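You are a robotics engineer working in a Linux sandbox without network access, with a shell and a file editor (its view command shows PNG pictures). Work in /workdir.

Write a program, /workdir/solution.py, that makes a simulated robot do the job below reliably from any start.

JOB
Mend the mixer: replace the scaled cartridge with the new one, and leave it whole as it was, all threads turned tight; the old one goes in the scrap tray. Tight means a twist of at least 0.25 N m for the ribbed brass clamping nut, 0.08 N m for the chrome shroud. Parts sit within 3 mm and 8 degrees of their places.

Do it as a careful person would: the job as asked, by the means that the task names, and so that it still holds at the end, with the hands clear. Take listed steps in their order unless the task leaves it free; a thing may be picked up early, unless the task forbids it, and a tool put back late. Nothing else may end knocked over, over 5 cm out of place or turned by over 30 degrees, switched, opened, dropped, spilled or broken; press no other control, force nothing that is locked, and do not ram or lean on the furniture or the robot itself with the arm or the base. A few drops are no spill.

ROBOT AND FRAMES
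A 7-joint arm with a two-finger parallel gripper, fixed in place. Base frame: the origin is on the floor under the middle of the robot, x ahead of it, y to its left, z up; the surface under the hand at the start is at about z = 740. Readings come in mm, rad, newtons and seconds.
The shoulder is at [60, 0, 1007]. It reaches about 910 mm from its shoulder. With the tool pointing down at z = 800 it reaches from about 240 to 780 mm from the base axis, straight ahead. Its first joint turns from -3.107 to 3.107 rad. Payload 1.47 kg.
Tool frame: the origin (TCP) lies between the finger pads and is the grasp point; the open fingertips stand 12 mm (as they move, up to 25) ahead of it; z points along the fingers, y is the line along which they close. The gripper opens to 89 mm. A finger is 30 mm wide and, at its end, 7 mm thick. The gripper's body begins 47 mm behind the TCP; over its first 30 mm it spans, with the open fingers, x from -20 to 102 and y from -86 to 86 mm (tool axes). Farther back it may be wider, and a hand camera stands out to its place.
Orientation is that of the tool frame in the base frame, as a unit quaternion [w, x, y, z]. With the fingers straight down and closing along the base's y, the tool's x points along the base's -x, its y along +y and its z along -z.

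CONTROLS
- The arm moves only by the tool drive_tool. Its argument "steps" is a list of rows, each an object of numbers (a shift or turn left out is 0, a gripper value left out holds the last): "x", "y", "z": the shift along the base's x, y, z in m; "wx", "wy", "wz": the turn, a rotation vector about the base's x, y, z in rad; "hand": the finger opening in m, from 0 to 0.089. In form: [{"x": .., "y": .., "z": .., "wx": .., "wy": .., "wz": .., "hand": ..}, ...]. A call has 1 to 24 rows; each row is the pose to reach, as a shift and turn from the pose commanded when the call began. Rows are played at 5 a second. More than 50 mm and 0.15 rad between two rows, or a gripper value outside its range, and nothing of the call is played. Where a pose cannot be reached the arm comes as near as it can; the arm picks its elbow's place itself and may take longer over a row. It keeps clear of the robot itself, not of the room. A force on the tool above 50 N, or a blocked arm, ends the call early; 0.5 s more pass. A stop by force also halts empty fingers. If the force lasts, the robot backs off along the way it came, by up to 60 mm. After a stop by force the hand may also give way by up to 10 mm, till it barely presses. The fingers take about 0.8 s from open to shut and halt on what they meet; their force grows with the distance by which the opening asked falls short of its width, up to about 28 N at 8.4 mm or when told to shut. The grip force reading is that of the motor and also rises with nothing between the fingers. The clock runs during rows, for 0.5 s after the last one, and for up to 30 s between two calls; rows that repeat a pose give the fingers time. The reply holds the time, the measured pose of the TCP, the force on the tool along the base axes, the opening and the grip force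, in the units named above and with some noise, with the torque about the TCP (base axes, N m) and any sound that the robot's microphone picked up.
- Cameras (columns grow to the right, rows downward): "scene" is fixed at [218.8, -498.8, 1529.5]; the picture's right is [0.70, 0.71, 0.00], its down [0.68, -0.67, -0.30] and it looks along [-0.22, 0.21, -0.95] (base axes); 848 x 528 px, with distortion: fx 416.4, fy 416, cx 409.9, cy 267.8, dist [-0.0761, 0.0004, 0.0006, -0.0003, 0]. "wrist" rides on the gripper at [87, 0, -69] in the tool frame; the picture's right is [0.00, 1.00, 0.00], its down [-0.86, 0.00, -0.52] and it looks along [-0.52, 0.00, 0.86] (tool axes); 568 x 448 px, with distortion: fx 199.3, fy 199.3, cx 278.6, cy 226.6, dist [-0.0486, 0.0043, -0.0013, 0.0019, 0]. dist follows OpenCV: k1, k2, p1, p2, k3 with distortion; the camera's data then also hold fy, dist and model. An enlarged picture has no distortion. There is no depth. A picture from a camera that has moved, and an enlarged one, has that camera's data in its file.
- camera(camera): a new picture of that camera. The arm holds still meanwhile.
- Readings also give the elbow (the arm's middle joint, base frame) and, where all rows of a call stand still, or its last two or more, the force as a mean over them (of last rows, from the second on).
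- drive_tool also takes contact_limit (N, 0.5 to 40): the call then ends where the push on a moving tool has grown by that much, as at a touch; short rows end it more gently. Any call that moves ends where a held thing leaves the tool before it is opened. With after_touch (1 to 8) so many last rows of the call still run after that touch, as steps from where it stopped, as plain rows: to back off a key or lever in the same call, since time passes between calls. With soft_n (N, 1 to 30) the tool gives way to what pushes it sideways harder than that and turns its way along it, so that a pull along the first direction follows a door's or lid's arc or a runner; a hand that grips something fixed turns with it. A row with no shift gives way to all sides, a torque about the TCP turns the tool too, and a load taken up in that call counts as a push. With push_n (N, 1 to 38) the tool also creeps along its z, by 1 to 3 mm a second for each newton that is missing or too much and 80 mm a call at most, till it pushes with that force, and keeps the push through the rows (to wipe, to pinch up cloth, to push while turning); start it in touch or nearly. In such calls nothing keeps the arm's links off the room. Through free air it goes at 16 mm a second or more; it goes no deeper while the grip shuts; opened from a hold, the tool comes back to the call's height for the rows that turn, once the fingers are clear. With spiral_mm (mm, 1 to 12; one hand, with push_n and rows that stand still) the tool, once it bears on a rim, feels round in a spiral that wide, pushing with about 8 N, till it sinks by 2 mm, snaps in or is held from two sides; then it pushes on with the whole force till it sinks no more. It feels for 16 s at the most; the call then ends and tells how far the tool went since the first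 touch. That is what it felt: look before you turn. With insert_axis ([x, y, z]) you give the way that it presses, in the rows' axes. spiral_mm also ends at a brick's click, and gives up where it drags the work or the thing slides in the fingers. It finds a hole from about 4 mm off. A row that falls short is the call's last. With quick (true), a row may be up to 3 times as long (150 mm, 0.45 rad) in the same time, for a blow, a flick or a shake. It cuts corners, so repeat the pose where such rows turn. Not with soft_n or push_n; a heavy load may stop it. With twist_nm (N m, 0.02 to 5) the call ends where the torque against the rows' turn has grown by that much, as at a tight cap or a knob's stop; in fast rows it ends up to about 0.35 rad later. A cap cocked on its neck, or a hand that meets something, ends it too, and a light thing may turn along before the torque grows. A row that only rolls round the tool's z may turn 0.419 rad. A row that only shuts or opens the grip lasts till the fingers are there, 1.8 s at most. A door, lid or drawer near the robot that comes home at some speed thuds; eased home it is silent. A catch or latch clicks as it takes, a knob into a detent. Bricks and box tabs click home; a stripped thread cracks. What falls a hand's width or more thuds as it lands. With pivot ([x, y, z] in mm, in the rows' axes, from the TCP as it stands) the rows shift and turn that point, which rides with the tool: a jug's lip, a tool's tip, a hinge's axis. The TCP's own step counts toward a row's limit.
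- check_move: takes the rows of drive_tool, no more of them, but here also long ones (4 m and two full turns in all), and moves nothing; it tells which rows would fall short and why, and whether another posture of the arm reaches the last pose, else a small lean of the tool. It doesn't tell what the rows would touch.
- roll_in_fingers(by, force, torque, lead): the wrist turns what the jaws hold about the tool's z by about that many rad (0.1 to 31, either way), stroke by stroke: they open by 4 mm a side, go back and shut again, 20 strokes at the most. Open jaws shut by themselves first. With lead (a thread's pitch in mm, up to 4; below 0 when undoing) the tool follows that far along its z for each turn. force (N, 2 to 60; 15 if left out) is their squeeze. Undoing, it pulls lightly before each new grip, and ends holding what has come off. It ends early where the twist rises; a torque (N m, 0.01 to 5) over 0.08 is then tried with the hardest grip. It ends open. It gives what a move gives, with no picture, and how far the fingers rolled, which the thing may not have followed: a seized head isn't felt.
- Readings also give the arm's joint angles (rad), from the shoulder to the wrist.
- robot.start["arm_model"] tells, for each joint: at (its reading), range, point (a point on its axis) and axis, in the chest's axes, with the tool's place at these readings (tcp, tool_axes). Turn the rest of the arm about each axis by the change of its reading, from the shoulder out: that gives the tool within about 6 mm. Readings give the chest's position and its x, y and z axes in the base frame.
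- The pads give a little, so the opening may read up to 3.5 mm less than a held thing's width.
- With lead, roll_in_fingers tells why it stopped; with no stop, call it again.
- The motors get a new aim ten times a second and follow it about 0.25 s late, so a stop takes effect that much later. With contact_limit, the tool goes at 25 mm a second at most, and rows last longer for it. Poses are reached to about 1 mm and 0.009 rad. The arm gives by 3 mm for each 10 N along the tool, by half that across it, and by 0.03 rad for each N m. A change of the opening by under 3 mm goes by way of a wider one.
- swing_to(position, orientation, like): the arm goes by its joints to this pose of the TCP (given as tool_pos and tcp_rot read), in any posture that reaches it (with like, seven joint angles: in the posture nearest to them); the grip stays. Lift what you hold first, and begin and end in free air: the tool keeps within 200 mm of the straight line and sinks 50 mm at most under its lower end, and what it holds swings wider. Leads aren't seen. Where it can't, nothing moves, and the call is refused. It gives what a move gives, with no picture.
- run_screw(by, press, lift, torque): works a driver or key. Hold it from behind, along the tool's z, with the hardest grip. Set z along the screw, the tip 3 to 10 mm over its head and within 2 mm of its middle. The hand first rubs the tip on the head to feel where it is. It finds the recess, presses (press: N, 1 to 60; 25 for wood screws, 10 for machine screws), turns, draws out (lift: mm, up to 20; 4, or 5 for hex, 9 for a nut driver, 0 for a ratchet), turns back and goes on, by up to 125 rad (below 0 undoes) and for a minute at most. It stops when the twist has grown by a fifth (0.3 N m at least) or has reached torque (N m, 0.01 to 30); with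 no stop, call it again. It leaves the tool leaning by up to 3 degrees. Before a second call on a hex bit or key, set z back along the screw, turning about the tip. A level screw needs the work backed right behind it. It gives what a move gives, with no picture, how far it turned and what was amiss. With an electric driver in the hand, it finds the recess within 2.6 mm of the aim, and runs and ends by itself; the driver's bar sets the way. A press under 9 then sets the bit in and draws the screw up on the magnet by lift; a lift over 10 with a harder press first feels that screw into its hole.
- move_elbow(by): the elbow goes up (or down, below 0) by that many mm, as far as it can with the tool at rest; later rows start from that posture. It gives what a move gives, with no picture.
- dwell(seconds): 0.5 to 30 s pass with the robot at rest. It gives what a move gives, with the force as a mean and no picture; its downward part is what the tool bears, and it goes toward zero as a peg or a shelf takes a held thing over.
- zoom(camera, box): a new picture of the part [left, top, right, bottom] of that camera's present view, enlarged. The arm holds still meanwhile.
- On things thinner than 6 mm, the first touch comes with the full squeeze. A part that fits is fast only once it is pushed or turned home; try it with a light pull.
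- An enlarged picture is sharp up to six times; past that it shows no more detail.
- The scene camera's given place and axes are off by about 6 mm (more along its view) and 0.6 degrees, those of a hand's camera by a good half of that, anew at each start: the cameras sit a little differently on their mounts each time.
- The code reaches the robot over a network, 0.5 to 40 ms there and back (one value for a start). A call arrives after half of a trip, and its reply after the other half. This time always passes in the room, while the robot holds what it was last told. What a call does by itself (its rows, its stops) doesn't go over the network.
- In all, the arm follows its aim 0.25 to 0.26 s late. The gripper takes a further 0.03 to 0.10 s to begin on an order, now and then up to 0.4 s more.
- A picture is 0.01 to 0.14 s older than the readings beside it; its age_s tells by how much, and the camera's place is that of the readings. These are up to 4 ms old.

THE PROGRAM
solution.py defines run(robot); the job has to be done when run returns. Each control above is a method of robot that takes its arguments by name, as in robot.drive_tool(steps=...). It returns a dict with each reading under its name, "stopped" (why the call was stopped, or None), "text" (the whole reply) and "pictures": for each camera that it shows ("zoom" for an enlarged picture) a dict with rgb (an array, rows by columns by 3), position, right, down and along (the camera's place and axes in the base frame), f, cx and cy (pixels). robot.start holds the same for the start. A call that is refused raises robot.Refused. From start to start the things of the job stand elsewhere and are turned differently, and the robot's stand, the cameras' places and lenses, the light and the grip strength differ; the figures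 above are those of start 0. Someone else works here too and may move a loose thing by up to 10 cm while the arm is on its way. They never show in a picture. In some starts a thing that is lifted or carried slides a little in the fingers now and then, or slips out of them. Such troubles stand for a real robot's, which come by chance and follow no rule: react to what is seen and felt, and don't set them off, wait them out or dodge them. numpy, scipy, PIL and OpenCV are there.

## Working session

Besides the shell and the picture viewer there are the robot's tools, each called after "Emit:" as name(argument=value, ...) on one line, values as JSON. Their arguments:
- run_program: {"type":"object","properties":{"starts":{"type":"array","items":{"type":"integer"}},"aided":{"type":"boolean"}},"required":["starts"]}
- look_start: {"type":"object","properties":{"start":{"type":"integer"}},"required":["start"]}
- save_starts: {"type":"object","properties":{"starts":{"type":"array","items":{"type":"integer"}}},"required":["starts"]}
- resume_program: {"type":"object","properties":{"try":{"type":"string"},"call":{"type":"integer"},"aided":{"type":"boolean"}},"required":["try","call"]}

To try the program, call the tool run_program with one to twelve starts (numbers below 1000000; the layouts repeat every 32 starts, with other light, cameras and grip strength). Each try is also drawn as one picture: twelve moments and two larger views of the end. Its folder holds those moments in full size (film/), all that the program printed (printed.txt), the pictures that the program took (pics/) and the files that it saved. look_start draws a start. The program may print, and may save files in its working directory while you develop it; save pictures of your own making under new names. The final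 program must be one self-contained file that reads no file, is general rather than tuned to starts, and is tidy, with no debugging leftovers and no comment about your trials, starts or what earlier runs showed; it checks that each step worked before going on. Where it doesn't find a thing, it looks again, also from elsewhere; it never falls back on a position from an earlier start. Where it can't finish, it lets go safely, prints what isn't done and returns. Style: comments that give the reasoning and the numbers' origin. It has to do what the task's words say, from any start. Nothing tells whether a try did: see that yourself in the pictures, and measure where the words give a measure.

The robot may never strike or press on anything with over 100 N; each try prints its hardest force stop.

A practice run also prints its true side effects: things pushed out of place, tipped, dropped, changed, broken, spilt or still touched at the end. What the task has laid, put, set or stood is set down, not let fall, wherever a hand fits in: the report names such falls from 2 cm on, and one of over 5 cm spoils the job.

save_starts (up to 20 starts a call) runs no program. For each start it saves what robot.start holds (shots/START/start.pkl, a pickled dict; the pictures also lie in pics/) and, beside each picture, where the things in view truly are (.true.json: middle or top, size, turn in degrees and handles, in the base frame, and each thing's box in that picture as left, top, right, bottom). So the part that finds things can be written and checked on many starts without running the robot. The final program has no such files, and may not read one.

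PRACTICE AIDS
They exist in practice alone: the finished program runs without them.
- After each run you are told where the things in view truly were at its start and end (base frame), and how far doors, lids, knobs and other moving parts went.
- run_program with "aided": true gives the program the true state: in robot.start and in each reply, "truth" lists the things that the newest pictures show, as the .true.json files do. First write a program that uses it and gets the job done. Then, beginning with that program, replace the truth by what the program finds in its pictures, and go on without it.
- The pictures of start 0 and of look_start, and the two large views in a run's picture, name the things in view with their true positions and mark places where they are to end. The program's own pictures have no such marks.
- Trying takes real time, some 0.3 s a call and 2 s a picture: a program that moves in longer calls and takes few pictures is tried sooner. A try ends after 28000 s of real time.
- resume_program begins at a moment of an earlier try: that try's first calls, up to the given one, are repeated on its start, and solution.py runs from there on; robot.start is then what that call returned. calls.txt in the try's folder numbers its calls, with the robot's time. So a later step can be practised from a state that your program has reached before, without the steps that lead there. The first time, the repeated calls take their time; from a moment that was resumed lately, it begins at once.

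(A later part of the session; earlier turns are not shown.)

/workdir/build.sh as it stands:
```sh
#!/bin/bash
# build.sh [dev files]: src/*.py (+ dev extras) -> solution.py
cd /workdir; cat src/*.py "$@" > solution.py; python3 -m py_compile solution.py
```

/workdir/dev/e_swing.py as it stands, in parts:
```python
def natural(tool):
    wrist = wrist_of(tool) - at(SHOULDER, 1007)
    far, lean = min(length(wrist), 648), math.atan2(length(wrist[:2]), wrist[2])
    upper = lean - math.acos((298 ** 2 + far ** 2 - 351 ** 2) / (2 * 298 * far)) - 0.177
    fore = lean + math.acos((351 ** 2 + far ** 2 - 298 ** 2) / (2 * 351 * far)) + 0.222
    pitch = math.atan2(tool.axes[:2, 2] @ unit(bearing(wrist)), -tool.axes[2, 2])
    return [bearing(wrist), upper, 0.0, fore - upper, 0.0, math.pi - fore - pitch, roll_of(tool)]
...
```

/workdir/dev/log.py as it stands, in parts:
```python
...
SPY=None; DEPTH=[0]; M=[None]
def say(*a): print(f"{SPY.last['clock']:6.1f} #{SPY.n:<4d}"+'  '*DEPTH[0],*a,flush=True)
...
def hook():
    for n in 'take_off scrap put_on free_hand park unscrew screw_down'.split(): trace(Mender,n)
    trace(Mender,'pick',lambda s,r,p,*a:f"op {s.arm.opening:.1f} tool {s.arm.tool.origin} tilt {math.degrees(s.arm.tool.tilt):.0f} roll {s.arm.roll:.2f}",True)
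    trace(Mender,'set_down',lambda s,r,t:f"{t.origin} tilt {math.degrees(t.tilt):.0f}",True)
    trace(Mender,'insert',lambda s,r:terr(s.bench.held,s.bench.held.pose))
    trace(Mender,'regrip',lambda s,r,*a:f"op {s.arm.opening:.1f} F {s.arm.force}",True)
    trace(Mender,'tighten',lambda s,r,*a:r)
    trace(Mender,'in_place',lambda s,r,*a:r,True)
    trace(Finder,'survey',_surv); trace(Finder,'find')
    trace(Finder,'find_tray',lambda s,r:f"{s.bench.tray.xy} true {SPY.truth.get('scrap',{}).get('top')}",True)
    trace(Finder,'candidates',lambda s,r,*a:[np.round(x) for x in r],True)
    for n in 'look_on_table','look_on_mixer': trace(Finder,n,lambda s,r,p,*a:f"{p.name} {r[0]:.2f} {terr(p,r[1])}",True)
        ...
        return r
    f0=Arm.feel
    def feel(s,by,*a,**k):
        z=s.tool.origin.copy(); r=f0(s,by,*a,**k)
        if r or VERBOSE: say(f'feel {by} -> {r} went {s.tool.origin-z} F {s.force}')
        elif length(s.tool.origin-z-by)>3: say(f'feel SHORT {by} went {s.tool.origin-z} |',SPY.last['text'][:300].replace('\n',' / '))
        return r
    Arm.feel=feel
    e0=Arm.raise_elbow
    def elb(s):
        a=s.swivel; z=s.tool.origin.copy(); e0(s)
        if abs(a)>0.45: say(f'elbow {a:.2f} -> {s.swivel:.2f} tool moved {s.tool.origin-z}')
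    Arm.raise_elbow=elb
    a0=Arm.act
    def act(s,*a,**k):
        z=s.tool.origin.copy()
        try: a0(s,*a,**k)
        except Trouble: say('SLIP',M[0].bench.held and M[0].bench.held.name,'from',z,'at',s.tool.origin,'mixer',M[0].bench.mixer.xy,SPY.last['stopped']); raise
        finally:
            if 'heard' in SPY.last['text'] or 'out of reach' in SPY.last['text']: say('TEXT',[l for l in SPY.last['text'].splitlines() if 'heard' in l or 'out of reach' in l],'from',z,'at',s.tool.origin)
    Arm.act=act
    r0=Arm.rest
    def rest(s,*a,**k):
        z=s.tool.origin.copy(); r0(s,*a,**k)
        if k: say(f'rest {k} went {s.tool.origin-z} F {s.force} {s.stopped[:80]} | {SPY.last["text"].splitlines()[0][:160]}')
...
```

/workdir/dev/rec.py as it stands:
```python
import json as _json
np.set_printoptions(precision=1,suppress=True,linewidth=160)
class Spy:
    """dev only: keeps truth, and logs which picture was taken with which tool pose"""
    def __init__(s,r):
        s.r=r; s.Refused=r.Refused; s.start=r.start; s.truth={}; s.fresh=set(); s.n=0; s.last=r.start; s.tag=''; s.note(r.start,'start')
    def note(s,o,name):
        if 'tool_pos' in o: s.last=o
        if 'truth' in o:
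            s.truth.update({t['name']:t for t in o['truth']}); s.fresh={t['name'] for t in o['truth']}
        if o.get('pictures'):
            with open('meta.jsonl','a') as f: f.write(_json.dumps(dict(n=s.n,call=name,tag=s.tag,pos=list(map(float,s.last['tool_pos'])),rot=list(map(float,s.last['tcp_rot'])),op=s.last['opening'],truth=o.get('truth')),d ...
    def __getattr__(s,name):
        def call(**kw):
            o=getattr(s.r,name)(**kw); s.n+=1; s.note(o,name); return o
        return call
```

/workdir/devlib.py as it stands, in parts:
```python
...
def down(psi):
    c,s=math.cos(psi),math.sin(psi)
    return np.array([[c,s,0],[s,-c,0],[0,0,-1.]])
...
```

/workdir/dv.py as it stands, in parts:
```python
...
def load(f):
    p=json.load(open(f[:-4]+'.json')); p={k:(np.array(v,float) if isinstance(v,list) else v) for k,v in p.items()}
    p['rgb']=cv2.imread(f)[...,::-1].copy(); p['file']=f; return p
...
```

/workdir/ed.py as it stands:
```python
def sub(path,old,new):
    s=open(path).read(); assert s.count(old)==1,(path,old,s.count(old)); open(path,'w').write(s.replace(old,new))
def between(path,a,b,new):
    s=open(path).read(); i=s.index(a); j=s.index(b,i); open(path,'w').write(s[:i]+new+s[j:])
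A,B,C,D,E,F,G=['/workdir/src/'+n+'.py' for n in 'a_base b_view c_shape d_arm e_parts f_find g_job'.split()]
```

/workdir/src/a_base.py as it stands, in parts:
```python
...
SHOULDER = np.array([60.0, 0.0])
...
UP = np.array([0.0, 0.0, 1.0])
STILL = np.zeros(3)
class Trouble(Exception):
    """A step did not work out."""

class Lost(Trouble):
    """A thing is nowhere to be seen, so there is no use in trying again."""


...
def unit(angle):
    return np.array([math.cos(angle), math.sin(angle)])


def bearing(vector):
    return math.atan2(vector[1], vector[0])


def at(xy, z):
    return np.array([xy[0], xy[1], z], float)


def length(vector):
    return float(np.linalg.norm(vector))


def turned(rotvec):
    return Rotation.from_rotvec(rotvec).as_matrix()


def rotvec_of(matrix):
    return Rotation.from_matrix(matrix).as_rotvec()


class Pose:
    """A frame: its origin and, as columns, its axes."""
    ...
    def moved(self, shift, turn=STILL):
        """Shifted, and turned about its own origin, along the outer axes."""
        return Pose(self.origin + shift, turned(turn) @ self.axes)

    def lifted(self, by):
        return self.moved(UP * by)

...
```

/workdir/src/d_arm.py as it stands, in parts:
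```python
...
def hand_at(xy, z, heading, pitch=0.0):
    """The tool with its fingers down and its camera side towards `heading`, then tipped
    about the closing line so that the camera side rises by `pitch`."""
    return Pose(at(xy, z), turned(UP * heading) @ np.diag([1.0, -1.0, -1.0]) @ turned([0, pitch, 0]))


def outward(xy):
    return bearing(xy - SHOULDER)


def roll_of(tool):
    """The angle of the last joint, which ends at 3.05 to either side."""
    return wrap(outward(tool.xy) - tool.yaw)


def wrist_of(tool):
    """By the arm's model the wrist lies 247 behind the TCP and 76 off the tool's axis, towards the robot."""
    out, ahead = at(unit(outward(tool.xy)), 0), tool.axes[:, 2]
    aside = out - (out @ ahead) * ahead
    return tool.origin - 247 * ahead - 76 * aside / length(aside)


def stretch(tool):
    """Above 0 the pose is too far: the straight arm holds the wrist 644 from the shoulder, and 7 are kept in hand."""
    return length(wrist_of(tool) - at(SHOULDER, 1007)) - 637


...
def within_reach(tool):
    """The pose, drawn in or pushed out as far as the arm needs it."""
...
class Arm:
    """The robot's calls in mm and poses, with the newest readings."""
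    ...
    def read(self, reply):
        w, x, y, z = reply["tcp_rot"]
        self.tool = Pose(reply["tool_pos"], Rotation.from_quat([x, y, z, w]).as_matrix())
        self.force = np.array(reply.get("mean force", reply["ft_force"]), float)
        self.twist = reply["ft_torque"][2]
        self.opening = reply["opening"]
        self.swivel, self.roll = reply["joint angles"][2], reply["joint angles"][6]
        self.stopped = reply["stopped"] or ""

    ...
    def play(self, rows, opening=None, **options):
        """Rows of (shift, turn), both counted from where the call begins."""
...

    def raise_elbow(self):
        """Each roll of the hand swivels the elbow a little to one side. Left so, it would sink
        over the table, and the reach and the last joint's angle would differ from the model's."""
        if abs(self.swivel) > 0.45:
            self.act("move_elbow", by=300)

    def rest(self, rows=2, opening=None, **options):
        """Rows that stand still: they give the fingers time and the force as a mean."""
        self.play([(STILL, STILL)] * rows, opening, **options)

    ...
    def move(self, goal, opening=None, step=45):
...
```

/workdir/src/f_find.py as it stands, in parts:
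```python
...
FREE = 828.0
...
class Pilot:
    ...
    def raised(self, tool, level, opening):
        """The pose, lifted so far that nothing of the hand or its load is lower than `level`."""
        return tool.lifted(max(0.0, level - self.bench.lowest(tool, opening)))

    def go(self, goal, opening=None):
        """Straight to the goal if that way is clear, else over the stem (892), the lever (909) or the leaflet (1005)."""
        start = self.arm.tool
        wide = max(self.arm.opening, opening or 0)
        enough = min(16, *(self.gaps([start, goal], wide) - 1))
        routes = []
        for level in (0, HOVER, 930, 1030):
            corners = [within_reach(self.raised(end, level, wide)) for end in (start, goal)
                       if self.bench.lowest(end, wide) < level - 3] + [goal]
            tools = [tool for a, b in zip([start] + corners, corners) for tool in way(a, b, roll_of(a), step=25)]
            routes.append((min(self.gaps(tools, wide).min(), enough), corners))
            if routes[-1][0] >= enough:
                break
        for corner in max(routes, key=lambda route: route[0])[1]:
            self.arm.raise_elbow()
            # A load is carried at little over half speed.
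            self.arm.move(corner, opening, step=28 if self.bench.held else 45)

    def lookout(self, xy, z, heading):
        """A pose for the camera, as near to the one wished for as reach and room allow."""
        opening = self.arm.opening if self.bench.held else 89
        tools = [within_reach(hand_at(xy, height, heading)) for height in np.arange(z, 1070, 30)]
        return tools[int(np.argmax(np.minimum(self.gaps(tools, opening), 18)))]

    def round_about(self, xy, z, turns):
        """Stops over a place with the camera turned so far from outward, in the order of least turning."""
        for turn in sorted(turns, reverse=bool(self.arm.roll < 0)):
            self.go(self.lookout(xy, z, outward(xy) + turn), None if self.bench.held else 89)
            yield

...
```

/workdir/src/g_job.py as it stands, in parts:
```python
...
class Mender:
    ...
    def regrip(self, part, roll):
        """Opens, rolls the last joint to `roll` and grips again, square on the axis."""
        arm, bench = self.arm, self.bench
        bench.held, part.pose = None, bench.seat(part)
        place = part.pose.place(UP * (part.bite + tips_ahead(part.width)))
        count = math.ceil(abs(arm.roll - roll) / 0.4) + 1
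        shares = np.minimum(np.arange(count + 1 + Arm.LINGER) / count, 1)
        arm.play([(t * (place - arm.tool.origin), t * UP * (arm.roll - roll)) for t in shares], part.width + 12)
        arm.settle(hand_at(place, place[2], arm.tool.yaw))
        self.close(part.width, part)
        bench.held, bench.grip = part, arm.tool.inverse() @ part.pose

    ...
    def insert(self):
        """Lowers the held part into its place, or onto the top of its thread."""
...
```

```bash
cd /workdir && head -48 runs/029_start0/printed.txt | cut -c1-230
```

```text
0.0 start J [-2.04, -0.28, 0.0, 1.86, 0.0, 1.56, 1.1] nat [-2.04, -0.28, 0.0, 1.86, 0.0, 1.56, 1.11] tool [-115.  -348.7 1128.9] tilt 0 | clock: 0.0
4.2 vertical J [-1.61, 0.07, 0.18, 1.75, -0.01, 1.32, 0.01] nat [-1.44, 0.07, 0.0, 1.75, 0.0, 1.32, 0.0] tool [ 127.1 -494.6 1041.2] tilt 0 | clock: 4.2
8.7 roll J [-1.6, 0.08, 0.17, 1.75, -0.01, 1.32, -1.99] nat [-1.44, 0.07, 0.0, 1.75, 0.0, 1.32, -2.0] tool [ 127.2 -496.3 1038.8] tilt 0 | clock: 8.7
12.7 roll J [-1.48, -0.29, 0.4, 2.11, 0.11, 1.31, -0.1] nat [-1.03, -0.26, 0.0, 2.11, 0.0, 1.3, -0.0] tool [ 264.2 -344.1 1039.4] tilt 0 | clock: 12.7
18.0 roll J [-1.67, 0.07, 0.24, 1.75, -0.02, 1.32, 2.02] nat [-1.44, 0.07, 0.0, 1.75, 0.0, 1.32, 2.0] tool [ 127.3 -495.2 1041.5] tilt 0 | clock: 18.0
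26.7 roll J [-1.82, 0.08, 0.4, 1.74, -0.03, 1.33, -1.97] nat [-1.43, 0.07, 0.0, 1.75, 0.0, 1.32, -2.0] tool [ 127.5 -495.6 1039.6] tilt 0 | clock: 26.7
30.6 roll J [-1.83, -0.36, 0.68, 2.11, 0.22, 1.32, -0.21] nat [-1.03, -0.26, 0.0, 2.11, 0.0, 1.29, -0.01] tool [ 264.6 -344.5 1038.1] tilt 0 | clock: 30.6
36.0 roll J [-2.22, 0.1, 0.82, 1.74, -0.08, 1.33, 2.06] nat [-1.44, 0.07, 0.0, 1.74, 0.0, 1.33, 1.99] tool [ 126.  -496.3 1041.3] tilt 0 | clock: 36.0
44.6 roll J [-2.49, 0.14, 1.12, 1.75, -0.14, 1.34, -1.89] nat [-1.44, 0.07, 0.0, 1.75, 0.0, 1.33, -1.99] tool [ 126.8 -494.2 1040.7] tilt 0 | clock: 44.6
48.6 roll J [-2.38, -0.66, 1.02, 2.07, 0.55, 1.47, -0.49] nat [-1.03, -0.26, 0.0, 2.11, 0.0, 1.3, 0.0] tool [ 264.2 -343.8 1039.3] tilt 0 | clock: 48.6
54.7 roll J [-1.82, 0.08, 0.4, 1.75, -0.03, 1.32, 2.02] nat [-1.44, 0.07, 0.0, 1.75, 0.0, 1.32, 2.0] tool [ 127.2 -496.3 1040.1] tilt 0 | clock: 54.7
56.0 same off 0.5 J [-1.57, 0.07, 0.14, 1.75, -0.01, 1.32, 2.0] nat [-1.44, 0.07, 0.0, 1.75, 0.0, 1.32, 2.0] tool [ 126.7 -496.4 1040.2] tilt 0 | clock: 56.0
59.0 steep off 0.5 J [-1.44, -0.35, 0.0, 2.8, 0.0, -0.41, -0.01] nat [-1.44, -0.35, 0.0, 2.8, 0.0, -0.42, -0.01] tool [ 124.6 -475.9 1040.4] tilt 63 | clock: 59.0
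60.1 steep shift J [-1.42, -0.33, -0.01, 2.72, 0.0, -0.34, -0.0] nat [-1.44, -0.33, 0.0, 2.72, 0.0, -0.34, 0.01] tool [ 127.1 -494.6 1059.3] tilt 63 | clock: 60.1
62.7 back off 0.4 J [-1.39, 0.07, -0.05, 1.75, 0.01, 1.32, -1.0] nat [-1.44, 0.07, 0.0, 1.75, 0.0, 1.32, -1.0] tool [ 127.3 -495.8 1040.1] tilt 0 | clock: 62.7
63.4 to off 0.4 J [-1.39, 0.07, -0.05, 1.75, 0.01, 1.32, -1.0] nat [-1.44, 0.07, 0.0, 1.75, 0.0, 1.32, -1.0] tool [ 127.2 -495.8 1040.1] tilt 0 | clock: 63.4
70.3 flip 500 0 off 0.8 J [-1.5, 0.78, 0.2, 0.72, 3.0, -1.66, 2.21] nat [-1.44, 0.07, 0.0, 1.75, 0.0, 1.33, -1.0] tool [ 128.  -495.3 1040.1] tilt 0 | clock: 70.3
75.6 unflip 500 0 off 0.5 J [-1.23, 0.07, -0.22, 1.75, 0.01, 1.32, -1.01] nat [-1.44, 0.07, 0.0, 1.75, 0.0, 1.32, -1.0] tool [ 126.9 -495.6 1039.7] tilt 0 | clock: 75.6
76.9 to off 0.7 J [-1.38, -0.27, -0.04, 2.11, -0.02, 1.3, -0.98] nat [-1.43, -0.27, 0.0, 2.11, 0.0, 1.3, -1.0] tool [ 114.4 -396.7 1040. ] tilt 0 | clock: 76.9
82.0 flip 400 0 off 0.8 J [-1.83, 0.28, 0.52, 1.52, 3.0, -1.38, 2.27] nat [-1.43, -0.27, 0.0, 2.11, 0.0, 1.3, -1.0] tool [ 114.4 -396.  1040.3] tilt 0 | clock: 82.0
87.7 unflip 400 0 off 0.3 J [-1.4, -0.27, -0.03, 2.11, -0.01, 1.3, -0.99] nat [-1.44, -0.27, 0.0, 2.11, 0.0, 1.3, -1.0] tool [ 113.6 -396.1 1040.1] tilt 0 | clock: 87.7
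88.6 to off 0.1 J [-1.39, -0.44, -0.04, 2.26, -0.02, 1.32, -0.98] nat [-1.43, -0.44, 0.0, 2.26, 0.0, 1.32, -1.0] tool [ 107.  -346.8 1039.9] tilt 0 | clock: 88.6
93.9 flip 350 0 off 0.4 J [-2.21, 0.11, 0.85, 1.74, 3.05, -1.33, 2.24] nat [-1.44, -0.44, 0.0, 2.25, 0.0, 1.33, -1.0] tool [ 107.1 -347.2 1039.9] tilt 0 | clock: 93.9
98.6 unflip 350 0 off 1.0 J [-1.4, -0.44, -0.03, 2.26, -0.01, 1.33, -0.99] nat [-1.44, -0.44, 0.0, 2.25, 0.0, 1.33, -1.0] tool [ 107.2 -346.1 1039.3] tilt 0 | clock: 98.6
100.4 to off 0.4 J [-1.43, -0.45, -0.0, 2.47, -0.0, 0.61, 0.0] nat [-1.43, -0.45, 0.0, 2.47, 0.0, 0.61, -0.0] tool [ 120.8 -445.6 1039.9] tilt 30 | clock: 100.4
105.0 flip 450 30 off 0.8 J [-0.53, -0.06, -0.86, 1.86, 3.05, -0.8, -3.06] nat [-1.43, -0.45, 0.0, 2.47, 0.0, 0.6, -0.0] tool [ 121.3 -446.1 1040.2] tilt 30 | clock: 105.0
109.6 unflip 450 30 off 0.6 J [-1.44, -0.46, 0.0, 2.47, -0.0, 0.6, 0.0] nat [-1.44, -0.46, 0.0, 2.47, 0.0, 0.6, 0.0] tool [ 120.3 -445.4 1040.2] tilt 30 | clock: 109.6
111.5 to off 0.6 J [-1.44, -0.27, 0.01, 2.74, 0.01, -0.43, -0.0] nat [-1.43, -0.27, 0.0, 2.74, 0.0, -0.42, -0.0] tool [ 127.8 -495.7 1040. ] tilt 63 | clock: 111.5
115.0 flip 500 63 off 0.2 J [-1.97, -0.34, 0.63, 2.37, 2.5, 0.06, -2.3] nat [-1.43, -0.27, 0.0, 2.74, 0.0, -0.42, -0.01] tool [ 127.4 -495.3 1040. ] tilt 63 | clock: 115.0
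118.6 unflip 500 63 off 0.5 J [-1.42, -0.28, -0.01, 2.74, 0.01, -0.43, -0.01] nat [-1.43, -0.27, 0.0, 2.74, 0.0, -0.42, -0.0] tool [ 127.7 -495.4 1040.1] tilt 63 | clock: 118.6
120.2 to off 0.9 J [-1.44, -0.53, 0.01, 2.63, 0.01, 0.34, -0.01] nat [-1.43, -0.53, 0.0, 2.63, 0.0, 0.34, -0.0] tool [ 120.3 -445.  1039.9] tilt 40 | clock: 120.2
123.6 flip off 0.6 J [-0.09, -0.45, -0.94, 2.14, 2.25, -0.75, -2.3] nat [-1.44, -0.53, 0.0, 2.63, 0.0, 0.34, -0.0] tool [ 120.7 -445.3 1040. ] tilt 40 | clock: 123.6
 128.8 #34   TEXT ['out of reach, approached as far as the arm can: row 23 (row 23: joint 5, 6 at its end (1 is at the shoulder); short by 1.0 mm and 0.105 rad)'] from [ 120.7 -445.3 1040. ] at [ 117.6 -426.3 1038.4]
 129.5 #35   TEXT ['out of reach, approached as far as the arm can: row 1 (row 1: joint 5, 6 at its end (1 is at the shoulder); short by 2.0 mm and 0.07 rad)'] from [ 117.6 -426.3 1038.4] at [ 116.1 -424.  1037.7]
 130.4 #36   TEXT ['out of reach, approached as far as the arm can: row 2 (row 2: joint 5, 6 at its end (1 is at the shoulder); short by 2.0 mm and 0.105 rad)'] from [ 116.1 -424.  1037.7] at [ 114.7 -421.7 1035.2]
vert the arm fell short
130.4 vert J [-1.0, 0.63, -0.51, 1.14, 3.08, -1.65, -1.0] nat [-1.22, 0.03, 0.0, 1.82, 0.0, 1.58, 2.16] tool [ 114.7 -421.7 1035.2] tilt 24 | clock: 130.4
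135.6 unflip off 0.9 J [-0.93, 0.03, -0.34, 1.82, -0.3, 1.58, 2.37] nat [-1.22, 0.03, 0.0, 1.83, 0.0, 1.58, 2.16] tool [ 114.  -421.3 1035.6] tilt 24 | clock: 135.6
139.0 unflip2 off 0.6 J [-1.42, -0.53, -0.01, 2.63, -0.02, 0.34, 0.02] nat [-1.43, -0.53, 0.0, 2.63, 0.0, 0.34, -0.0] tool [ 120.7 -445.4 1040.2] tilt 40 | clock: 139.0
140.8 unflip3 off 0.5 J [-1.4, -0.1, -0.04, 1.94, -0.0, 1.3, 0.0] nat [-1.44, -0.1, 0.0, 1.94, 0.0, 1.3, -0.0] tool [ 121.  -445.9 1039.9] tilt 0 | clock: 140.8
141.9 vertical J [-1.39, 0.0, -0.05, 1.82, -0.0, 1.32, -0.0] nat [-1.44, 0.01, 0.0, 1.82, 0.0, 1.31, -0.01] tool [ 122.9 -475.9 1039.8] tilt 0 | clock: 141.9
142.7 same off 0.5 J [-1.39, 0.0, -0.04, 1.82, -0.0, 1.32, 0.0] nat [-1.43, 0.01, 0.0, 1.82, 0.0, 1.31, -0.0] tool [ 124.8 -475.8 1039.6] tilt 0 | clock: 142.7
145.6 rows steep J [-1.47, -0.35, 0.01, 2.81, -0.06, -0.42, 0.05] nat [-1.44, -0.35, 0.0, 2.81, 0.0, -0.42, 0.01] tool [ 124.5 -475.  1040.3] tilt 63 | clock: 145.6
148.6 rows back J [-1.34, 0.0, -0.1, 1.83, 0.0, 1.31, -0.0] nat [-1.44, 0.01, 0.0, 1.82, 0.0, 1.31, -0.0] tool [ 124.4 -476.4 1040. ] tilt 0 | clock: 148.6
149.7 vertical J [-1.34, 0.0, -0.1, 1.83, 0.0, 1.31, -0.0] nat [-1.44, 0.01, 0.0, 1.82, 0.0, 1.31, 0.0] tool [ 124.5 -476.3 1040. ] tilt 0 | clock: 149.7
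150.5 same off 0.7 J [-1.34, 0.0, -0.1, 1.83, 0.0, 1.31, -0.0] nat [-1.44, 0.01, 0.0, 1.82, 0.0, 1.31, -0.0] tool [ 124.4 -476.3 1040. ] tilt 0 | clock: 150.5
153.4 rows steep J [-1.47, -0.36, 0.02, 2.81, -0.06, -0.41, 0.06] nat [-1.44, -0.36, 0.0, 2.81, 0.0, -0.41, 0.0] tool [ 125.1 -474.4 1040.6] tilt 63 | clock: 153.4
156.3 rows back J [-1.34, -0.0, -0.09, 1.83, -0.0, 1.31, 0.0] nat [-1.43, -0.0, 0.0, 1.83, 0.0, 1.31, -0.0] tool [ 124.7 -475.1 1039.3] tilt 0 | clock: 156.3
```

```bash
cd /workdir && cat > t49.py <<'E'
import pickle,numpy as np,math
from scipy.spatial.transform import Rotation as R
from scipy import optimize
src=open('src/a_base.py').read()+open('src/d_arm.py').read()+open('dev/e_swing.py').read()
exec(src)
am=pickle.load(open('shots/0/start.pkl','rb'))['arm_model']
def fk(q):
    T=Pose(STILL)
    for p,a,q0,qi in zip(am['point'],am['axis'],am['at'],q):
        p=np.array(p); r=turned(np.array(a)/np.linalg.norm(a)*(qi-q0)); T=T@Pose(p-r@p,r)
    return (T@Pose(am['tcp'],np.array(am['tool_axes']).T)).lifted(1007)
def ik(tool,j3,seed):
    def res(x):
        q=np.insert(x,2,j3); t=fk(q); return np.concatenate([t.origin-tool.origin,300*rotvec_of(t.axes@tool.axes.T)])
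    r=optimize.least_squares(res,np.delete(seed,2)); return np.insert(r.x,2,j3),r.cost
if __name__=='__main__':
  for r,z,p in ((400,860,0),(500,860,0),(600,860,0),(700,860,0),(500,980,0),(650,980,0),(760,850,20),(500,850,-25)):
    t=hand_at(SHOULDER+r*unit(-1),z,-1,math.radians(p)); n=np.array(natural(t)); q=n
    out=[]
    for j3 in (0.25,0.5,0.75,1.0,1.25):
        q,c=ik(t,j3,q)
        d=np.array([fk(q+(n-q)*s).origin-t.origin for s in np.linspace(0,1,11)])
        out.append(f"{j3}: j5 {q[4]:.2f} dev {np.linalg.norm(d,axis=1).max():.0f} dz {d[:,2].min():.0f}/{d[:,2].max():.0f}")
    print(r,z,p,np.round(n[[1,5]],2),' | '.join(out))
  for r,z in ((400,850),(500,850),(580,850)):
    t=hand_at(SHOULDER+r*unit(-1),z,-1,0); s=hand_at(SHOULDER+r*unit(-1),z,-1,1.1); a,b=np.array(natural(t)),np.array(natural(s))
    d=np.array([fk(a+(b-a)*k).origin-t.origin for k in np.linspace(0,1,11)]); print(r,z,np.round(a,2),np.round(b,2),d.min(0).round(),d.max(0).round())
E
python3 t49.py
```

```text
400 860 0 [-0.07  0.76] 0.25: j5 0.02 dev 0 dz -0/0 | 0.5: j5 0.05 dev 1 dz -0/1 | 0.75: j5 0.09 dev 3 dz -0/3 | 1.0: j5 0.15 dev 7 dz -0/7 | 1.25: j5 0.28 dev 19 dz -0/18
500 860 0 [0.23 0.83] 0.25: j5 -0.08 dev 1 dz -1/0 | 0.5: j5 -0.17 dev 4 dz -4/0 | 0.75: j5 -0.28 dev 12 dz -11/0 | 1.0: j5 -0.44 dev 27 dz -25/0 | 1.25: j5 -0.70 dev 62 dz -55/0
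600 860 0 [0.54 0.99] 0.25: j5 -0.16 dev 2 dz -2/-0 | 0.5: j5 -0.32 dev 9 dz -9/0 | 0.75: j5 -0.51 dev 23 dz -21/0 | 1.0: j5 -0.72 dev 48 dz -42/0 | 1.25: j5 -0.97 dev 85 dz -70/-0
700 860 0 [0.99 1.3 ] 0.25: j5 -0.22 dev 2 dz -2/0 | 0.5: j5 -0.44 dev 9 dz -8/0 | 0.75: j5 -0.66 dev 21 dz -18/0 | 1.0: j5 -0.90 dev 38 dz -30/0 | 1.25: j5 -1.14 dev 58 dz -43/0
500 980 0 [0.09 1.16] 0.25: j5 -0.03 dev 0 dz -0/0 | 0.5: j5 -0.05 dev 2 dz -2/0 | 0.75: j5 -0.09 dev 4 dz -4/-0 | 1.0: j5 -0.15 dev 10 dz -10/-0 | 1.25: j5 -0.26 dev 25 dz -25/-0
650 980 0 [0.67 1.41] 0.25: j5 -0.16 dev 2 dz -2/0 | 0.5: j5 -0.32 dev 8 dz -8/0 | 0.75: j5 -0.50 dev 19 dz -17/0 | 1.0: j5 -0.70 dev 35 dz -31/0 | 1.25: j5 -0.92 dev 57 dz -49/0
760 850 20 [0.91 0.75] 0.25: j5 -0.27 dev 3 dz -3/-0 | 0.5: j5 -0.54 dev 14 dz -12/0 | 0.75: j5 -0.81 dev 32 dz -27/0 | 1.0: j5 -1.07 dev 59 dz -47/0 | 1.25: j5 -1.32 dev 94 dz -70/0
500 850 -25 [0.58 1.44] 0.25: j5 -0.12 dev 2 dz -2/-0 | 0.5: j5 -0.25 dev 8 dz -7/-0 | 0.75: j5 -0.40 dev 19 dz -16/-0 | 1.0: j5 -0.57 dev 37 dz -31/0 | 1.25: j5 -0.78 dev 65 dz -52/0
400 850 [-1.   -0.04  0.    2.46  0.    0.72  0.  ] [-1.    0.48  0.    2.99  0.   -1.42  0.  ] [ -0. -44. -59.] [28.  0. -0.]
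500 850 [-1.    0.25  0.    2.09  0.    0.81  0.  ] [-1.    0.5   0.    2.7   0.   -1.15  0.  ] [ -0. -40. -50.] [26.  0. -0.]
580 850 [-1.    0.49  0.    1.73  0.    0.92  0.  ] [-1.    0.58  0.    2.43  0.   -0.97  0.  ] [ -0. -40. -45.] [26.  0. -0.]
```

```bash
cd /workdir && grep -n -B14 -A12 "refused" runs/028_start12/printed.txt | cut -c1-330; grep -h "spiral" runs/028_*/printed.txt | cut -c1-260
```

```text
169- 770.6 #333      = look_on_mixer stop ring 0.79 [ 400.2 -514.9  862.7] yaw -0.2 tilt 0.0 | err [0.2 0.1 0.2] ttilt 0 cpu 1.3
170- 770.6 #333    = in_place True cpu 0.0
171- 770.6 #333  put_on shroud True
172- 770.6 #333    find shroud
173- 778.1 #337      = look_on_table shroud 0.71 [ 299.  -385.8  740. ] yaw -129.8 tilt 0.0 | err [ 0.  -0.8  0.3] ttilt 0 cpu 5.7
174- 778.1 #337    = in_place False cpu 0.0
175- 791.7 #341    = pick op 53.1 tool [ 298.9 -385.9  781.1] tilt 0 roll 0.75 cpu 0.6
176- 796.3 #342    insert 
177- 803.2 #345      = look_in_hand 0.79 grip [-0.2  0.1 46.6] [ 399.2 -515.4  905.1] yaw -0.4 tilt 0.3 | err [ 0.2 -0.3  0.5] ttilt 0 cpu 0.5
178- 814.8 #353      feel [-0. -0. -8.] -> True went [ 0.9 -0.8 -1.3] F [0.1 0.1 0.6]
179- 824.5 #354      rest {'push_n': 10, 'spiral_mm': 3} went [  1.3   1.4 -40.5] F [-1.1  0.4  5.5] stopped in row 3: it sank and bears again, or is held from two sides; the comman | clock: 824.5
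180- 824.5 #354    = insert [ 400.1 -515.1  822.7] yaw -0.4 tilt 0.9 | err [0.5 0.1 0.1] ttilt 0 cpu 0.7
181- 824.5 #354    screw_down shroud
182- 824.5 #354        SLIP None from [ 400.8 -514.7  869.3] at [ 400.8 -514.7  869.3] mixer [ 400.  -515.1] stopped in row 3: it sank and bears again, or is held from two sides; the commanded pose is now the measured one
183:shroud: drive_tool was refused: row 2 steps farther than a row can; nothing moved
184- 824.5 #354  free_hand 
185- 829.4 #356  put_on shroud False
186- 829.4 #356    find shroud
187- 835.7 #360      = look_on_mixer shroud 0.74 [ 399.9 -515.   822. ] yaw -0.2 tilt 0.0 | err [-0.1  0.  -0.7] ttilt 0 cpu 1.8
188- 835.7 #360    = in_place False cpu 0.0
189- 847.2 #366    = pick op 54.0 tool [ 400.2 -514.9  862.7] tilt 0 roll 0.67 cpu 0.4
190- 847.2 #366    screw_down shroud
191- 854.0 #370      = regrip op 53.7 F [-1.6  1.1  0.5] cpu 0.0
192- 858.4 #371      turn -2.50 went -2.33 Tz 0.02 F [-3.2  2.3  2.4] 
193- 862.7 #372      turn -2.50 went -2.30 Tz 0.01 F [-1.6 -0.1  3.5] 
194- 869.7 #375      = regrip op 53.5 F [-0.1 -0.2 -0. ] cpu 0.0
195- 874.1 #376      turn -2.50 went -2.34 Tz 0.02 F [-1.6  5.5  4.6] 
 408.7 #169      rest {'push_n': 10, 'spiral_mm': 3} went [ -1.9   1.1 -19.5] F [-0.3  1.2  6.3] stopped in row 3: it sank and bears again, or is held from two sides; the comman | clock: 408.7
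 533.2 #226      rest {'push_n': 10, 'spiral_mm': 3} went [-1.5  0.5 -7.3] F [-0.1  1.8  6. ] stopped in row 3: it sank and bears again, or is held from two sides; the comman | clock: 533.2
 856.1 #387      rest {'push_n': 10, 'spiral_mm': 3} went [ -0.2   0.4 -12.9] F [-1.4  2.1  4.5] stopped in row 3: it sank and bears again, or is held from two sides; the comman | clock: 856.1
 624.1 #258      rest {'push_n': 10, 'spiral_mm': 3} went [ 0.3  0.3 -5.4] F [ 0.2 -0.9  6.7] stopped in row 3: it sank and bears again, or is held from two sides; the comman | clock: 624.1
 824.5 #354      rest {'push_n': 10, 'spiral_mm': 3} went [  1.3   1.4 -40.5] F [-1.1  0.4  5.5] stopped in row 3: it sank and bears again, or is held from two sides; the comman | clock: 824.5
 552.4 #233      rest {'push_n': 10, 'spiral_mm': 3} went [-0.2  0.5 -7.1] F [-0.9  1.8  5.8] stopped in row 3: it sank and bears again, or is held from two sides; the comman | clock: 552.4
 729.0 #312      rest {'push_n': 10, 'spiral_mm': 3} went [ -1.2   0.3 -40.8] F [-0.5  0.3  4. ] stopped in row 3: it sank and bears again, or is held from two sides; the comman | clock: 729.0
 821.8 #356      rest {'push_n': 10, 'spiral_mm': 3} went [ -0.4  -0.6 -11.2] F [-1.  -1.7  5.5] stopped in row 3: it sank and bears again, or is held from two sides; the comman | clock: 821.8
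 414.4 #174      rest {'push_n': 10, 'spiral_mm': 3} went [ -0.9   1.3 -20.9] F [-1.   1.4  3.8] stopped in row 3: it sank and bears again, or is held from two sides; the comman | clock: 414.4
 535.7 #232      rest {'push_n': 10, 'spiral_mm': 3} went [ 0.1 -1.5 -8.1] F [-0.9  0.2  6. ] stopped in row 3: it sank and bears again, or is held from two sides; the comman | clock: 535.7
 739.3 #327      rest {'push_n': 10, 'spiral_mm': 3} went [ -2.3  -0.7 -41. ] F [-0.7  0.   5.5] stopped in row 3: it sank and bears again, or is held from two sides; the comman | clock: 739.3
 839.0 #371      rest {'push_n': 10, 'spiral_mm': 3} went [ -3.3  -0.9 -15.6] F [-1.5 -0.2  4.7] stopped in row 3: it sank and bears again, or is held from two sides; the comman | clock: 839.0
 412.6 #168      rest {'push_n': 10, 'spiral_mm': 3} went [ -2.3  -0.3 -22. ] F [-0.5 -0.6  5.9] stopped in row 3: it sank and bears again, or is held from two sides; the comman | clock: 412.6
 724.0 #313      rest {'push_n': 10, 'spiral_mm': 3} went [ -1.6   0.  -40.5] F [-0.1 -0.9  4.1] stopped in row 3: it sank and bears again, or is held from two sides; the comman | clock: 724.0
 837.4 #366      rest {'push_n': 10, 'spiral_mm': 3} went [ -0.8  -1.2 -13.5] F [-1.7 -1.1  4.8] stopped in row 3: it sank and bears again, or is held from two sides; the comman | clock: 837.4
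```

```bash
cd /workdir && cat > dev/e_row.py <<'E'
def main(m):
    arm=m.arm
    a=outward(arm.tool.xy)+0.6
    arm.move(hand_at(SHOULDER+480*unit(a),1040,a))
    def tr(t,rows):
        try: arm.play(rows); print(t,'ok'); return True
        except Trouble as e: print(t,e)
    for s in (0.5,1,1.5,2,3,5,10):
        for d in (UP,np.array([1.,0,0])):
            if tr(f'shift {s} {d}',[(d*s,UP*0.4),(d*s,UP*0.4)]): arm.play([(-d*s,-UP*0.13*k) for k in (1,2,3)]+[(-d*s,-UP*0.4)])
    tot=0
    for t in (0.5,0.5,0.5,0.5,0.5,0.5,1,1):
        tot+=t
        arm.play([(STILL,np.array([math.radians(t),0,0]))]*3)
        if tr(f'tilt {tot} meas {math.degrees(arm.tool.tilt):.2f}',[(STILL,UP*0.4),(STILL,UP*0.8),(STILL,UP*0.8)]): tr('back',[(STILL,-UP*0.1*k) for k in range(1,9)])
E
./build.sh dev/rec.py dev/log.py dev/e_row.py
```

```text
(no output)
```

Emit:
run_program(starts=[0], aided=true)

```text
start 0: the program ran to its end; ended at 18 s after 14 calls; force stops 0; side effects: none; picture: runs/030_start0/film.png
truly, at the start (base frame, mm): new cartridge middle [70.0, -549.0, 776.0], turned 177.0 degrees; chrome mixer lever middle [279.0, -515.0, 891.0], turned -180.0 degrees; chrome shroud middle [250.0, -515.0, 847.0], turned 180.0 degrees; scrap top [40.0, -417.0, 744.0], turned 69.0 degrees; scrap tray middle [40.0, -417.0, 757.0], turned 69.0 degrees
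truly, at the end (base frame, mm): new cartridge middle [70.0, -549.0, 776.0], turned 177.0 degrees; chrome mixer lever middle [279.0, -515.0, 891.0], turned -180.0 degrees; chrome shroud middle [250.0, -515.0, 847.0], turned 180.0 degrees; scrap top [40.0, -417.0, 744.0], turned 69.0 degrees; scrap tray middle [40.0, -417.0, 757.0], turned 69.0 degrees
shift 0.5 [0. 0. 1.] ok
shift 0.5 [1. 0. 0.] ok
shift 1 [0. 0. 1.] ok
shift 1 [1. 0. 0.] ok
shift 1.5 [0. 0. 1.] ok
shift 1.5 [1. 0. 0.] ok
Traceback (most recent call last):
  File "solution.py", line 634, in call
    return getattr(self.robot, control)(**arguments)
           ~~~~~~~~~~~~~~~~~~~~~~~~~~~~^^^^^^^^^^^^^
  File "solution.py", line 1656, in call
    o=getattr(s.r,name)(**kw); s.n+=1; s.note(o,name); return o
Refused: row 1 steps farther than a row can; nothing moved

During handling of the above exception, another exception occurred:

Traceback (most recent call last):
  File "solution.py", line 1720, in act
    try: a0(s,*a,**k)
         ~~^^^^^^^^^^
  File "solution.py", line 639, in act
    self.read(self.call(control, **arguments))
              ~~~~~~~~~^^^^^^^^^^^^^^^^^^^^^^
  File "solution.py", line 636, in call
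    raise Trouble(f"{control} was refused: {refusal}")
<run_path>.Trouble: drive_tool was refused: row 1 steps farther than a row can; nothing moved

During handling of the above exception, another exception occurred:

Traceback (most recent call last):
  File "solution.py", line 1738, in run
    try: main(M[0])
         ~~~~^^^^^^
  File "solution.py", line 1751, in main
    if tr(f'shift {s} {d}',[(d*s,UP*0.4),(d*s,UP*0.4)]): arm.play([(-d*s,-UP*0.13*k) for k in (1,2,3)]+[(-d*s,-UP*0.4)])
       ~~^^^^^^^^^^^^^^^^^^^^^^^^^^^^^^^^^^^^^^^^^^^^^^
  File "solution.py", line 1747, in tr
    try: arm.play(rows); print(t,'ok'); return True
         ~~~~~~~~^^^^^^
  File "solution.py", line 650, in play
    self.act("drive_tool", steps=steps, **options)
    ~~~~~~~~^^^^^^^^^^^^^^^^^^^^^^^^^^^^^^^^^^^^^^
  File "solution.py", line 1721, in act
    except Trouble: say('SLIP',M[0].bench.held and M[0].bench.held.name,'from',z,'at',s.tool.origin,'mixer',M[0].bench.mixer.xy,SPY.last['stopped']); raise
                                                                                                            ^^^^^^^^^^^^^^^^^^^
AttributeError: 'NoneType' object has no attribute 'xy'
  17.8 #13   end
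```

```bash
cd /workdir && grep -v SLIP runs/030_start0/printed.txt | cut -c1-200
```

```text
shift 0.5 [0. 0. 1.] ok
shift 0.5 [1. 0. 0.] ok
shift 1 [0. 0. 1.] ok
shift 1 [1. 0. 0.] ok
shift 1.5 [0. 0. 1.] ok
shift 1.5 [1. 0. 0.] ok
Traceback (most recent call last):
  File "solution.py", line 634, in call
    return getattr(self.robot, control)(**arguments)
           ~~~~~~~~~~~~~~~~~~~~~~~~~~~~^^^^^^^^^^^^^
  File "solution.py", line 1656, in call
    o=getattr(s.r,name)(**kw); s.n+=1; s.note(o,name); return o
Refused: row 1 steps farther than a row can; nothing moved

During handling of the above exception, another exception occurred:

Traceback (most recent call last):
  File "solution.py", line 1720, in act
    try: a0(s,*a,**k)
         ~~^^^^^^^^^^
  File "solution.py", line 639, in act
    self.read(self.call(control, **arguments))
              ~~~~~~~~~^^^^^^^^^^^^^^^^^^^^^^
  File "solution.py", line 636, in call
    raise Trouble(f"{control} was refused: {refusal}")
<run_path>.Trouble: drive_tool was refused: row 1 steps farther than a row can; nothing moved

During handling of the above exception, another exception occurred:

Traceback (most recent call last):
  File "solution.py", line 1738, in run
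    try: main(M[0])
         ~~~~^^^^^^
  File "solution.py", line 1751, in main
    if tr(f'shift {s} {d}',[(d*s,UP*0.4),(d*s,UP*0.4)]): arm.play([(-d*s,-UP*0.13*k) for k in (1,2,3)]+[(-d*s,-UP*0.4)])
       ~~^^^^^^^^^^^^^^^^^^^^^^^^^^^^^^^^^^^^^^^^^^^^^^
  File "solution.py", line 1747, in tr
    try: arm.play(rows); print(t,'ok'); return True
         ~~~~~~~~^^^^^^
  File "solution.py", line 650, in play
    self.act("drive_tool", steps=steps, **options)
    ~~~~~~~~^^^^^^^^^^^^^^^^^^^^^^^^^^^^^^^^^^^^^^
  File "solution.py", line 1721, in act
AttributeError: 'NoneType' object has no attribute 'xy'
  17.8 #13   end
```

```bash
cd /workdir && python3 - <<'E'
from ed import *
sub('dev/log.py',"except Trouble: say('SLIP',M[0].bench.held and M[0].bench.held.name,'from',z,'at',s.tool.origin,'mixer',M[0].bench.mixer.xy,SPY.last['stopped']); raise",
 "except Trouble as t: say('SLIP' if 'slipped' in str(t) else 'REFUSED',M[0].bench.held and M[0].bench.held.name,'from',z,'at',s.tool.origin,t); raise")
sub('dev/e_row.py','(0.5,1,1.5,2,3,5,10)','(1.9,2.1)')
E
./build.sh dev/rec.py dev/log.py dev/e_row.py
```

```text
(no output)
```

Emit:
run_program(starts=[0], aided=true)

```text
start 0: the program ran to its end; ended at 44 s after 31 calls; force stops 0; side effects: none; picture: runs/031_start0/film.png
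truly, at the start (base frame, mm): new cartridge middle [70.0, -549.0, 776.0], turned 177.0 degrees; chrome mixer lever middle [279.0, -515.0, 891.0], turned -180.0 degrees; chrome shroud middle [250.0, -515.0, 847.0], turned 180.0 degrees; scrap top [40.0, -417.0, 744.0], turned 69.0 degrees; scrap tray middle [40.0, -417.0, 757.0], turned 69.0 degrees
truly, at the end (base frame, mm): new cartridge middle [70.0, -549.0, 776.0], turned 177.0 degrees; chrome mixer lever middle [279.0, -515.0, 891.0], turned -180.0 degrees; chrome shroud middle [250.0, -515.0, 847.0], turned 180.0 degrees; scrap top [40.0, -417.0, 744.0], turned 69.0 degrees; scrap tray middle [40.0, -417.0, 757.0], turned 69.0 degrees
shift 1.9 [0. 0. 1.] ok
shift 1.9 [1. 0. 0.] ok
   8.7 #5    REFUSED None from [ 123.8 -476.2 1040.2] at [ 123.8 -476.2 1040.2] drive_tool was refused: row 1 steps farther than a row can; nothing moved
shift 2.1 [0. 0. 1.] drive_tool was refused: row 1 steps farther than a row can; nothing moved
   8.7 #5    REFUSED None from [ 123.8 -476.2 1040.2] at [ 123.8 -476.2 1040.2] drive_tool was refused: row 1 steps farther than a row can; nothing moved
shift 2.1 [1. 0. 0.] drive_tool was refused: row 1 steps farther than a row can; nothing moved
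tilt 0.5 meas 0.23 ok
back ok
tilt 1.0 meas 1.06 ok
back ok
tilt 1.5 meas 1.49 ok
back ok
tilt 2.0 meas 2.11 ok
back ok
tilt 2.5 meas 2.61 ok
back ok
tilt 3.0 meas 3.16 ok
back ok
tilt 4.0 meas 3.81 ok
back ok
tilt 5.0 meas 5.03 ok
back ok
  44.0 #29   end
```

```bash
cd /workdir
python3 - <<'E'
from ed import *
sub(A,'''class Lost(Trouble):''','''class Refusal(Trouble):
    """The robot would not do a call, and nothing has moved."""


class Lost(Trouble):''')
sub(D,'''def stretch(tool):''','''def posture(tool):
    """The joint angles that reach a pose with the elbow up and the wrist the right way over. By the arm's
    model upper arm and forearm are 298 and 351 long, and stand 0.177 and 0.222 off their joints' axes."""
    wrist = wrist_of(tool) - at(SHOULDER, 1007)
    far, lean = min(length(wrist), 648), math.atan2(length(wrist[:2]), wrist[2])
    upper = lean - math.acos((298 ** 2 + far ** 2 - 351 ** 2) / (2 * 298 * far)) - 0.177
    fore = lean + math.acos((351 ** 2 + far ** 2 - 298 ** 2) / (2 * 351 * far)) + 0.222
    pitch = math.atan2(tool.axes[:2, 2] @ unit(bearing(wrist)), -tool.axes[2, 2])
    return np.array([bearing(wrist), upper, 0, fore - upper, 0, math.pi - fore - pitch, roll_of(tool)])


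def stretch(tool):''')
sub(D,'''        self.swivel, self.roll = reply["joint angles"][2], reply["joint angles"][6]
''','''        self.joints = np.array(reply["joint angles"])
        self.roll = self.joints[6]
''')
sub(D,'raise Trouble(f"{control} was refused: {refusal}")','raise Refusal(f"{control} was refused: {refusal}")')
between(D,'    def raise_elbow(self):','    def rest(self','''    def swing(self, goal, like):
        """By the joints. It only sets the posture right, so the job goes on where it cannot be done."""
        x, y, z, w = Rotation.from_matrix(goal.axes).as_quat().tolist()
        with contextlib.suppress(Refusal):
            self.act("swing_to", position=goal.origin.tolist(), orientation=[w, x, y, z], like=like.tolist())

    def raise_elbow(self, within):
        """Each roll of the hand swivels the elbow a little to one side, till the reach and the last joint's
        angle differ from the model's. Swung back by 0.35 at a time, the tool strays by 5 mm at most."""
        tool = self.tool
        for _ in range(5):
            if abs(self.joints[2]) > within:
                change = (posture(tool) - self.joints) * [1, 1, 1, 1, 1, 1, 0]
                self.swing(tool, self.joints + change * min(1.0, 0.35 / abs(self.joints[2])))

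''')
between(F,'    def go(self, goal, opening=None):','        start = self.arm.tool','''    def go(self, goal, opening=None):
        """A hand that tips outward takes the wrist through its straight position. Unless that is done in
        the arm's own plane, the wrist turns over, and the arm reaches less far."""
        arm = self.arm
        wide = max(arm.opening, opening or 0)

        def righted(tool):
            return within_reach(self.raised(hand_at(tool.xy, tool.z, tool.yaw), FREE, wide))

        if posture(arm.tool)[5] < 0.4:
            self.travel(righted(arm.tool), opening)
        if abs(arm.joints[4]) > 1.6:
            self.turn_wrist_back()
        if posture(goal)[5] < 0.4:
            self.travel(righted(goal), opening)
            arm.raise_elbow(0.12)
        self.travel(goal, opening)

    def turn_wrist_back(self):
        """This swings the tool 200 wide and 50 down, so it is done high up and near the robot."""
        out = outward(self.arm.tool.xy)
        aloft = hand_at(SHOULDER + 350 * unit(out), 1100, out)
        with contextlib.suppress(Trouble):
            self.travel(Pose(aloft.origin, self.arm.tool.axes), None)
        self.arm.swing(aloft, posture(aloft))

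    def travel(self, goal, opening):
        """Straight to the goal if that way is clear, else over the stem (892), the lever (909) or the leaflet (1005)."""
''')
sub(F,'self.arm.raise_elbow()','self.arm.raise_elbow(0.45)')
sub(G,'''        count = math.ceil(abs(arm.roll - roll) / 0.4) + 1
''','''        # A row may roll by 0.419 if it shifts by no more than 2 mm.
        count = math.ceil(max(abs(arm.roll - roll) / 0.4, length(place - arm.tool.origin) / 2)) + 1
''')
between('dev/log.py','    e0=Arm.raise_elbow','    a0=Arm.act','''    e0=Arm.swing
    def swg(s,goal,like):
        a=s.joints.copy(); z=s.tool.origin.copy(); n=SPY.n; e0(s,goal,like)
        say('swing',np.round(a,2).tolist(),'->',np.round(s.joints,2).tolist(),'moved %.1f'%length(s.tool.origin-z),'' if SPY.n>n else 'REFUSED')
    Arm.swing=swg
''')
sub('dev/log.py','''f"{t.origin} tilt {math.degrees(t.tilt):.0f}",True)''','''f"{t.origin} tilt {math.degrees(t.tilt):.0f} J {np.round(s.arm.joints,2).tolist()}",True)''')
E
grep -n "swivel" src/*.py dev/log.py; ./build.sh dev/rec.py dev/log.py
```

```text
src/d_arm.py:131:        """Each roll of the hand swivels the elbow a little to one side, till the reach and the last joint's
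```

```bash
cd /workdir && python3 - <<'E'
from ed import *
sub(D,'''            if abs(self.joints[2]) > within:
                change = (posture(tool) - self.joints) * [1, 1, 1, 1, 1, 1, 0]
                self.swing(tool, self.joints + change * min(1.0, 0.35 / abs(self.joints[2])))
''','''            if abs(self.joints[2]) > within and not self.wrist_over:
                change = (posture(tool) - self.joints) * [1, 1, 1, 1, 1, 1, 0]
                self.swing(tool, self.joints + change * min(1.0, 0.35 / np.abs(change).max()))
''')
sub(D,'''        self.roll = self.joints[6]
''','''        self.roll, self.wrist_over = self.joints[6], abs(self.joints[4]) > math.pi / 2
''')
sub(F,"if abs(arm.joints[4]) > 1.6:","if arm.wrist_over:")
E
./build.sh dev/rec.py dev/log.py
```

```text
(no output)
```

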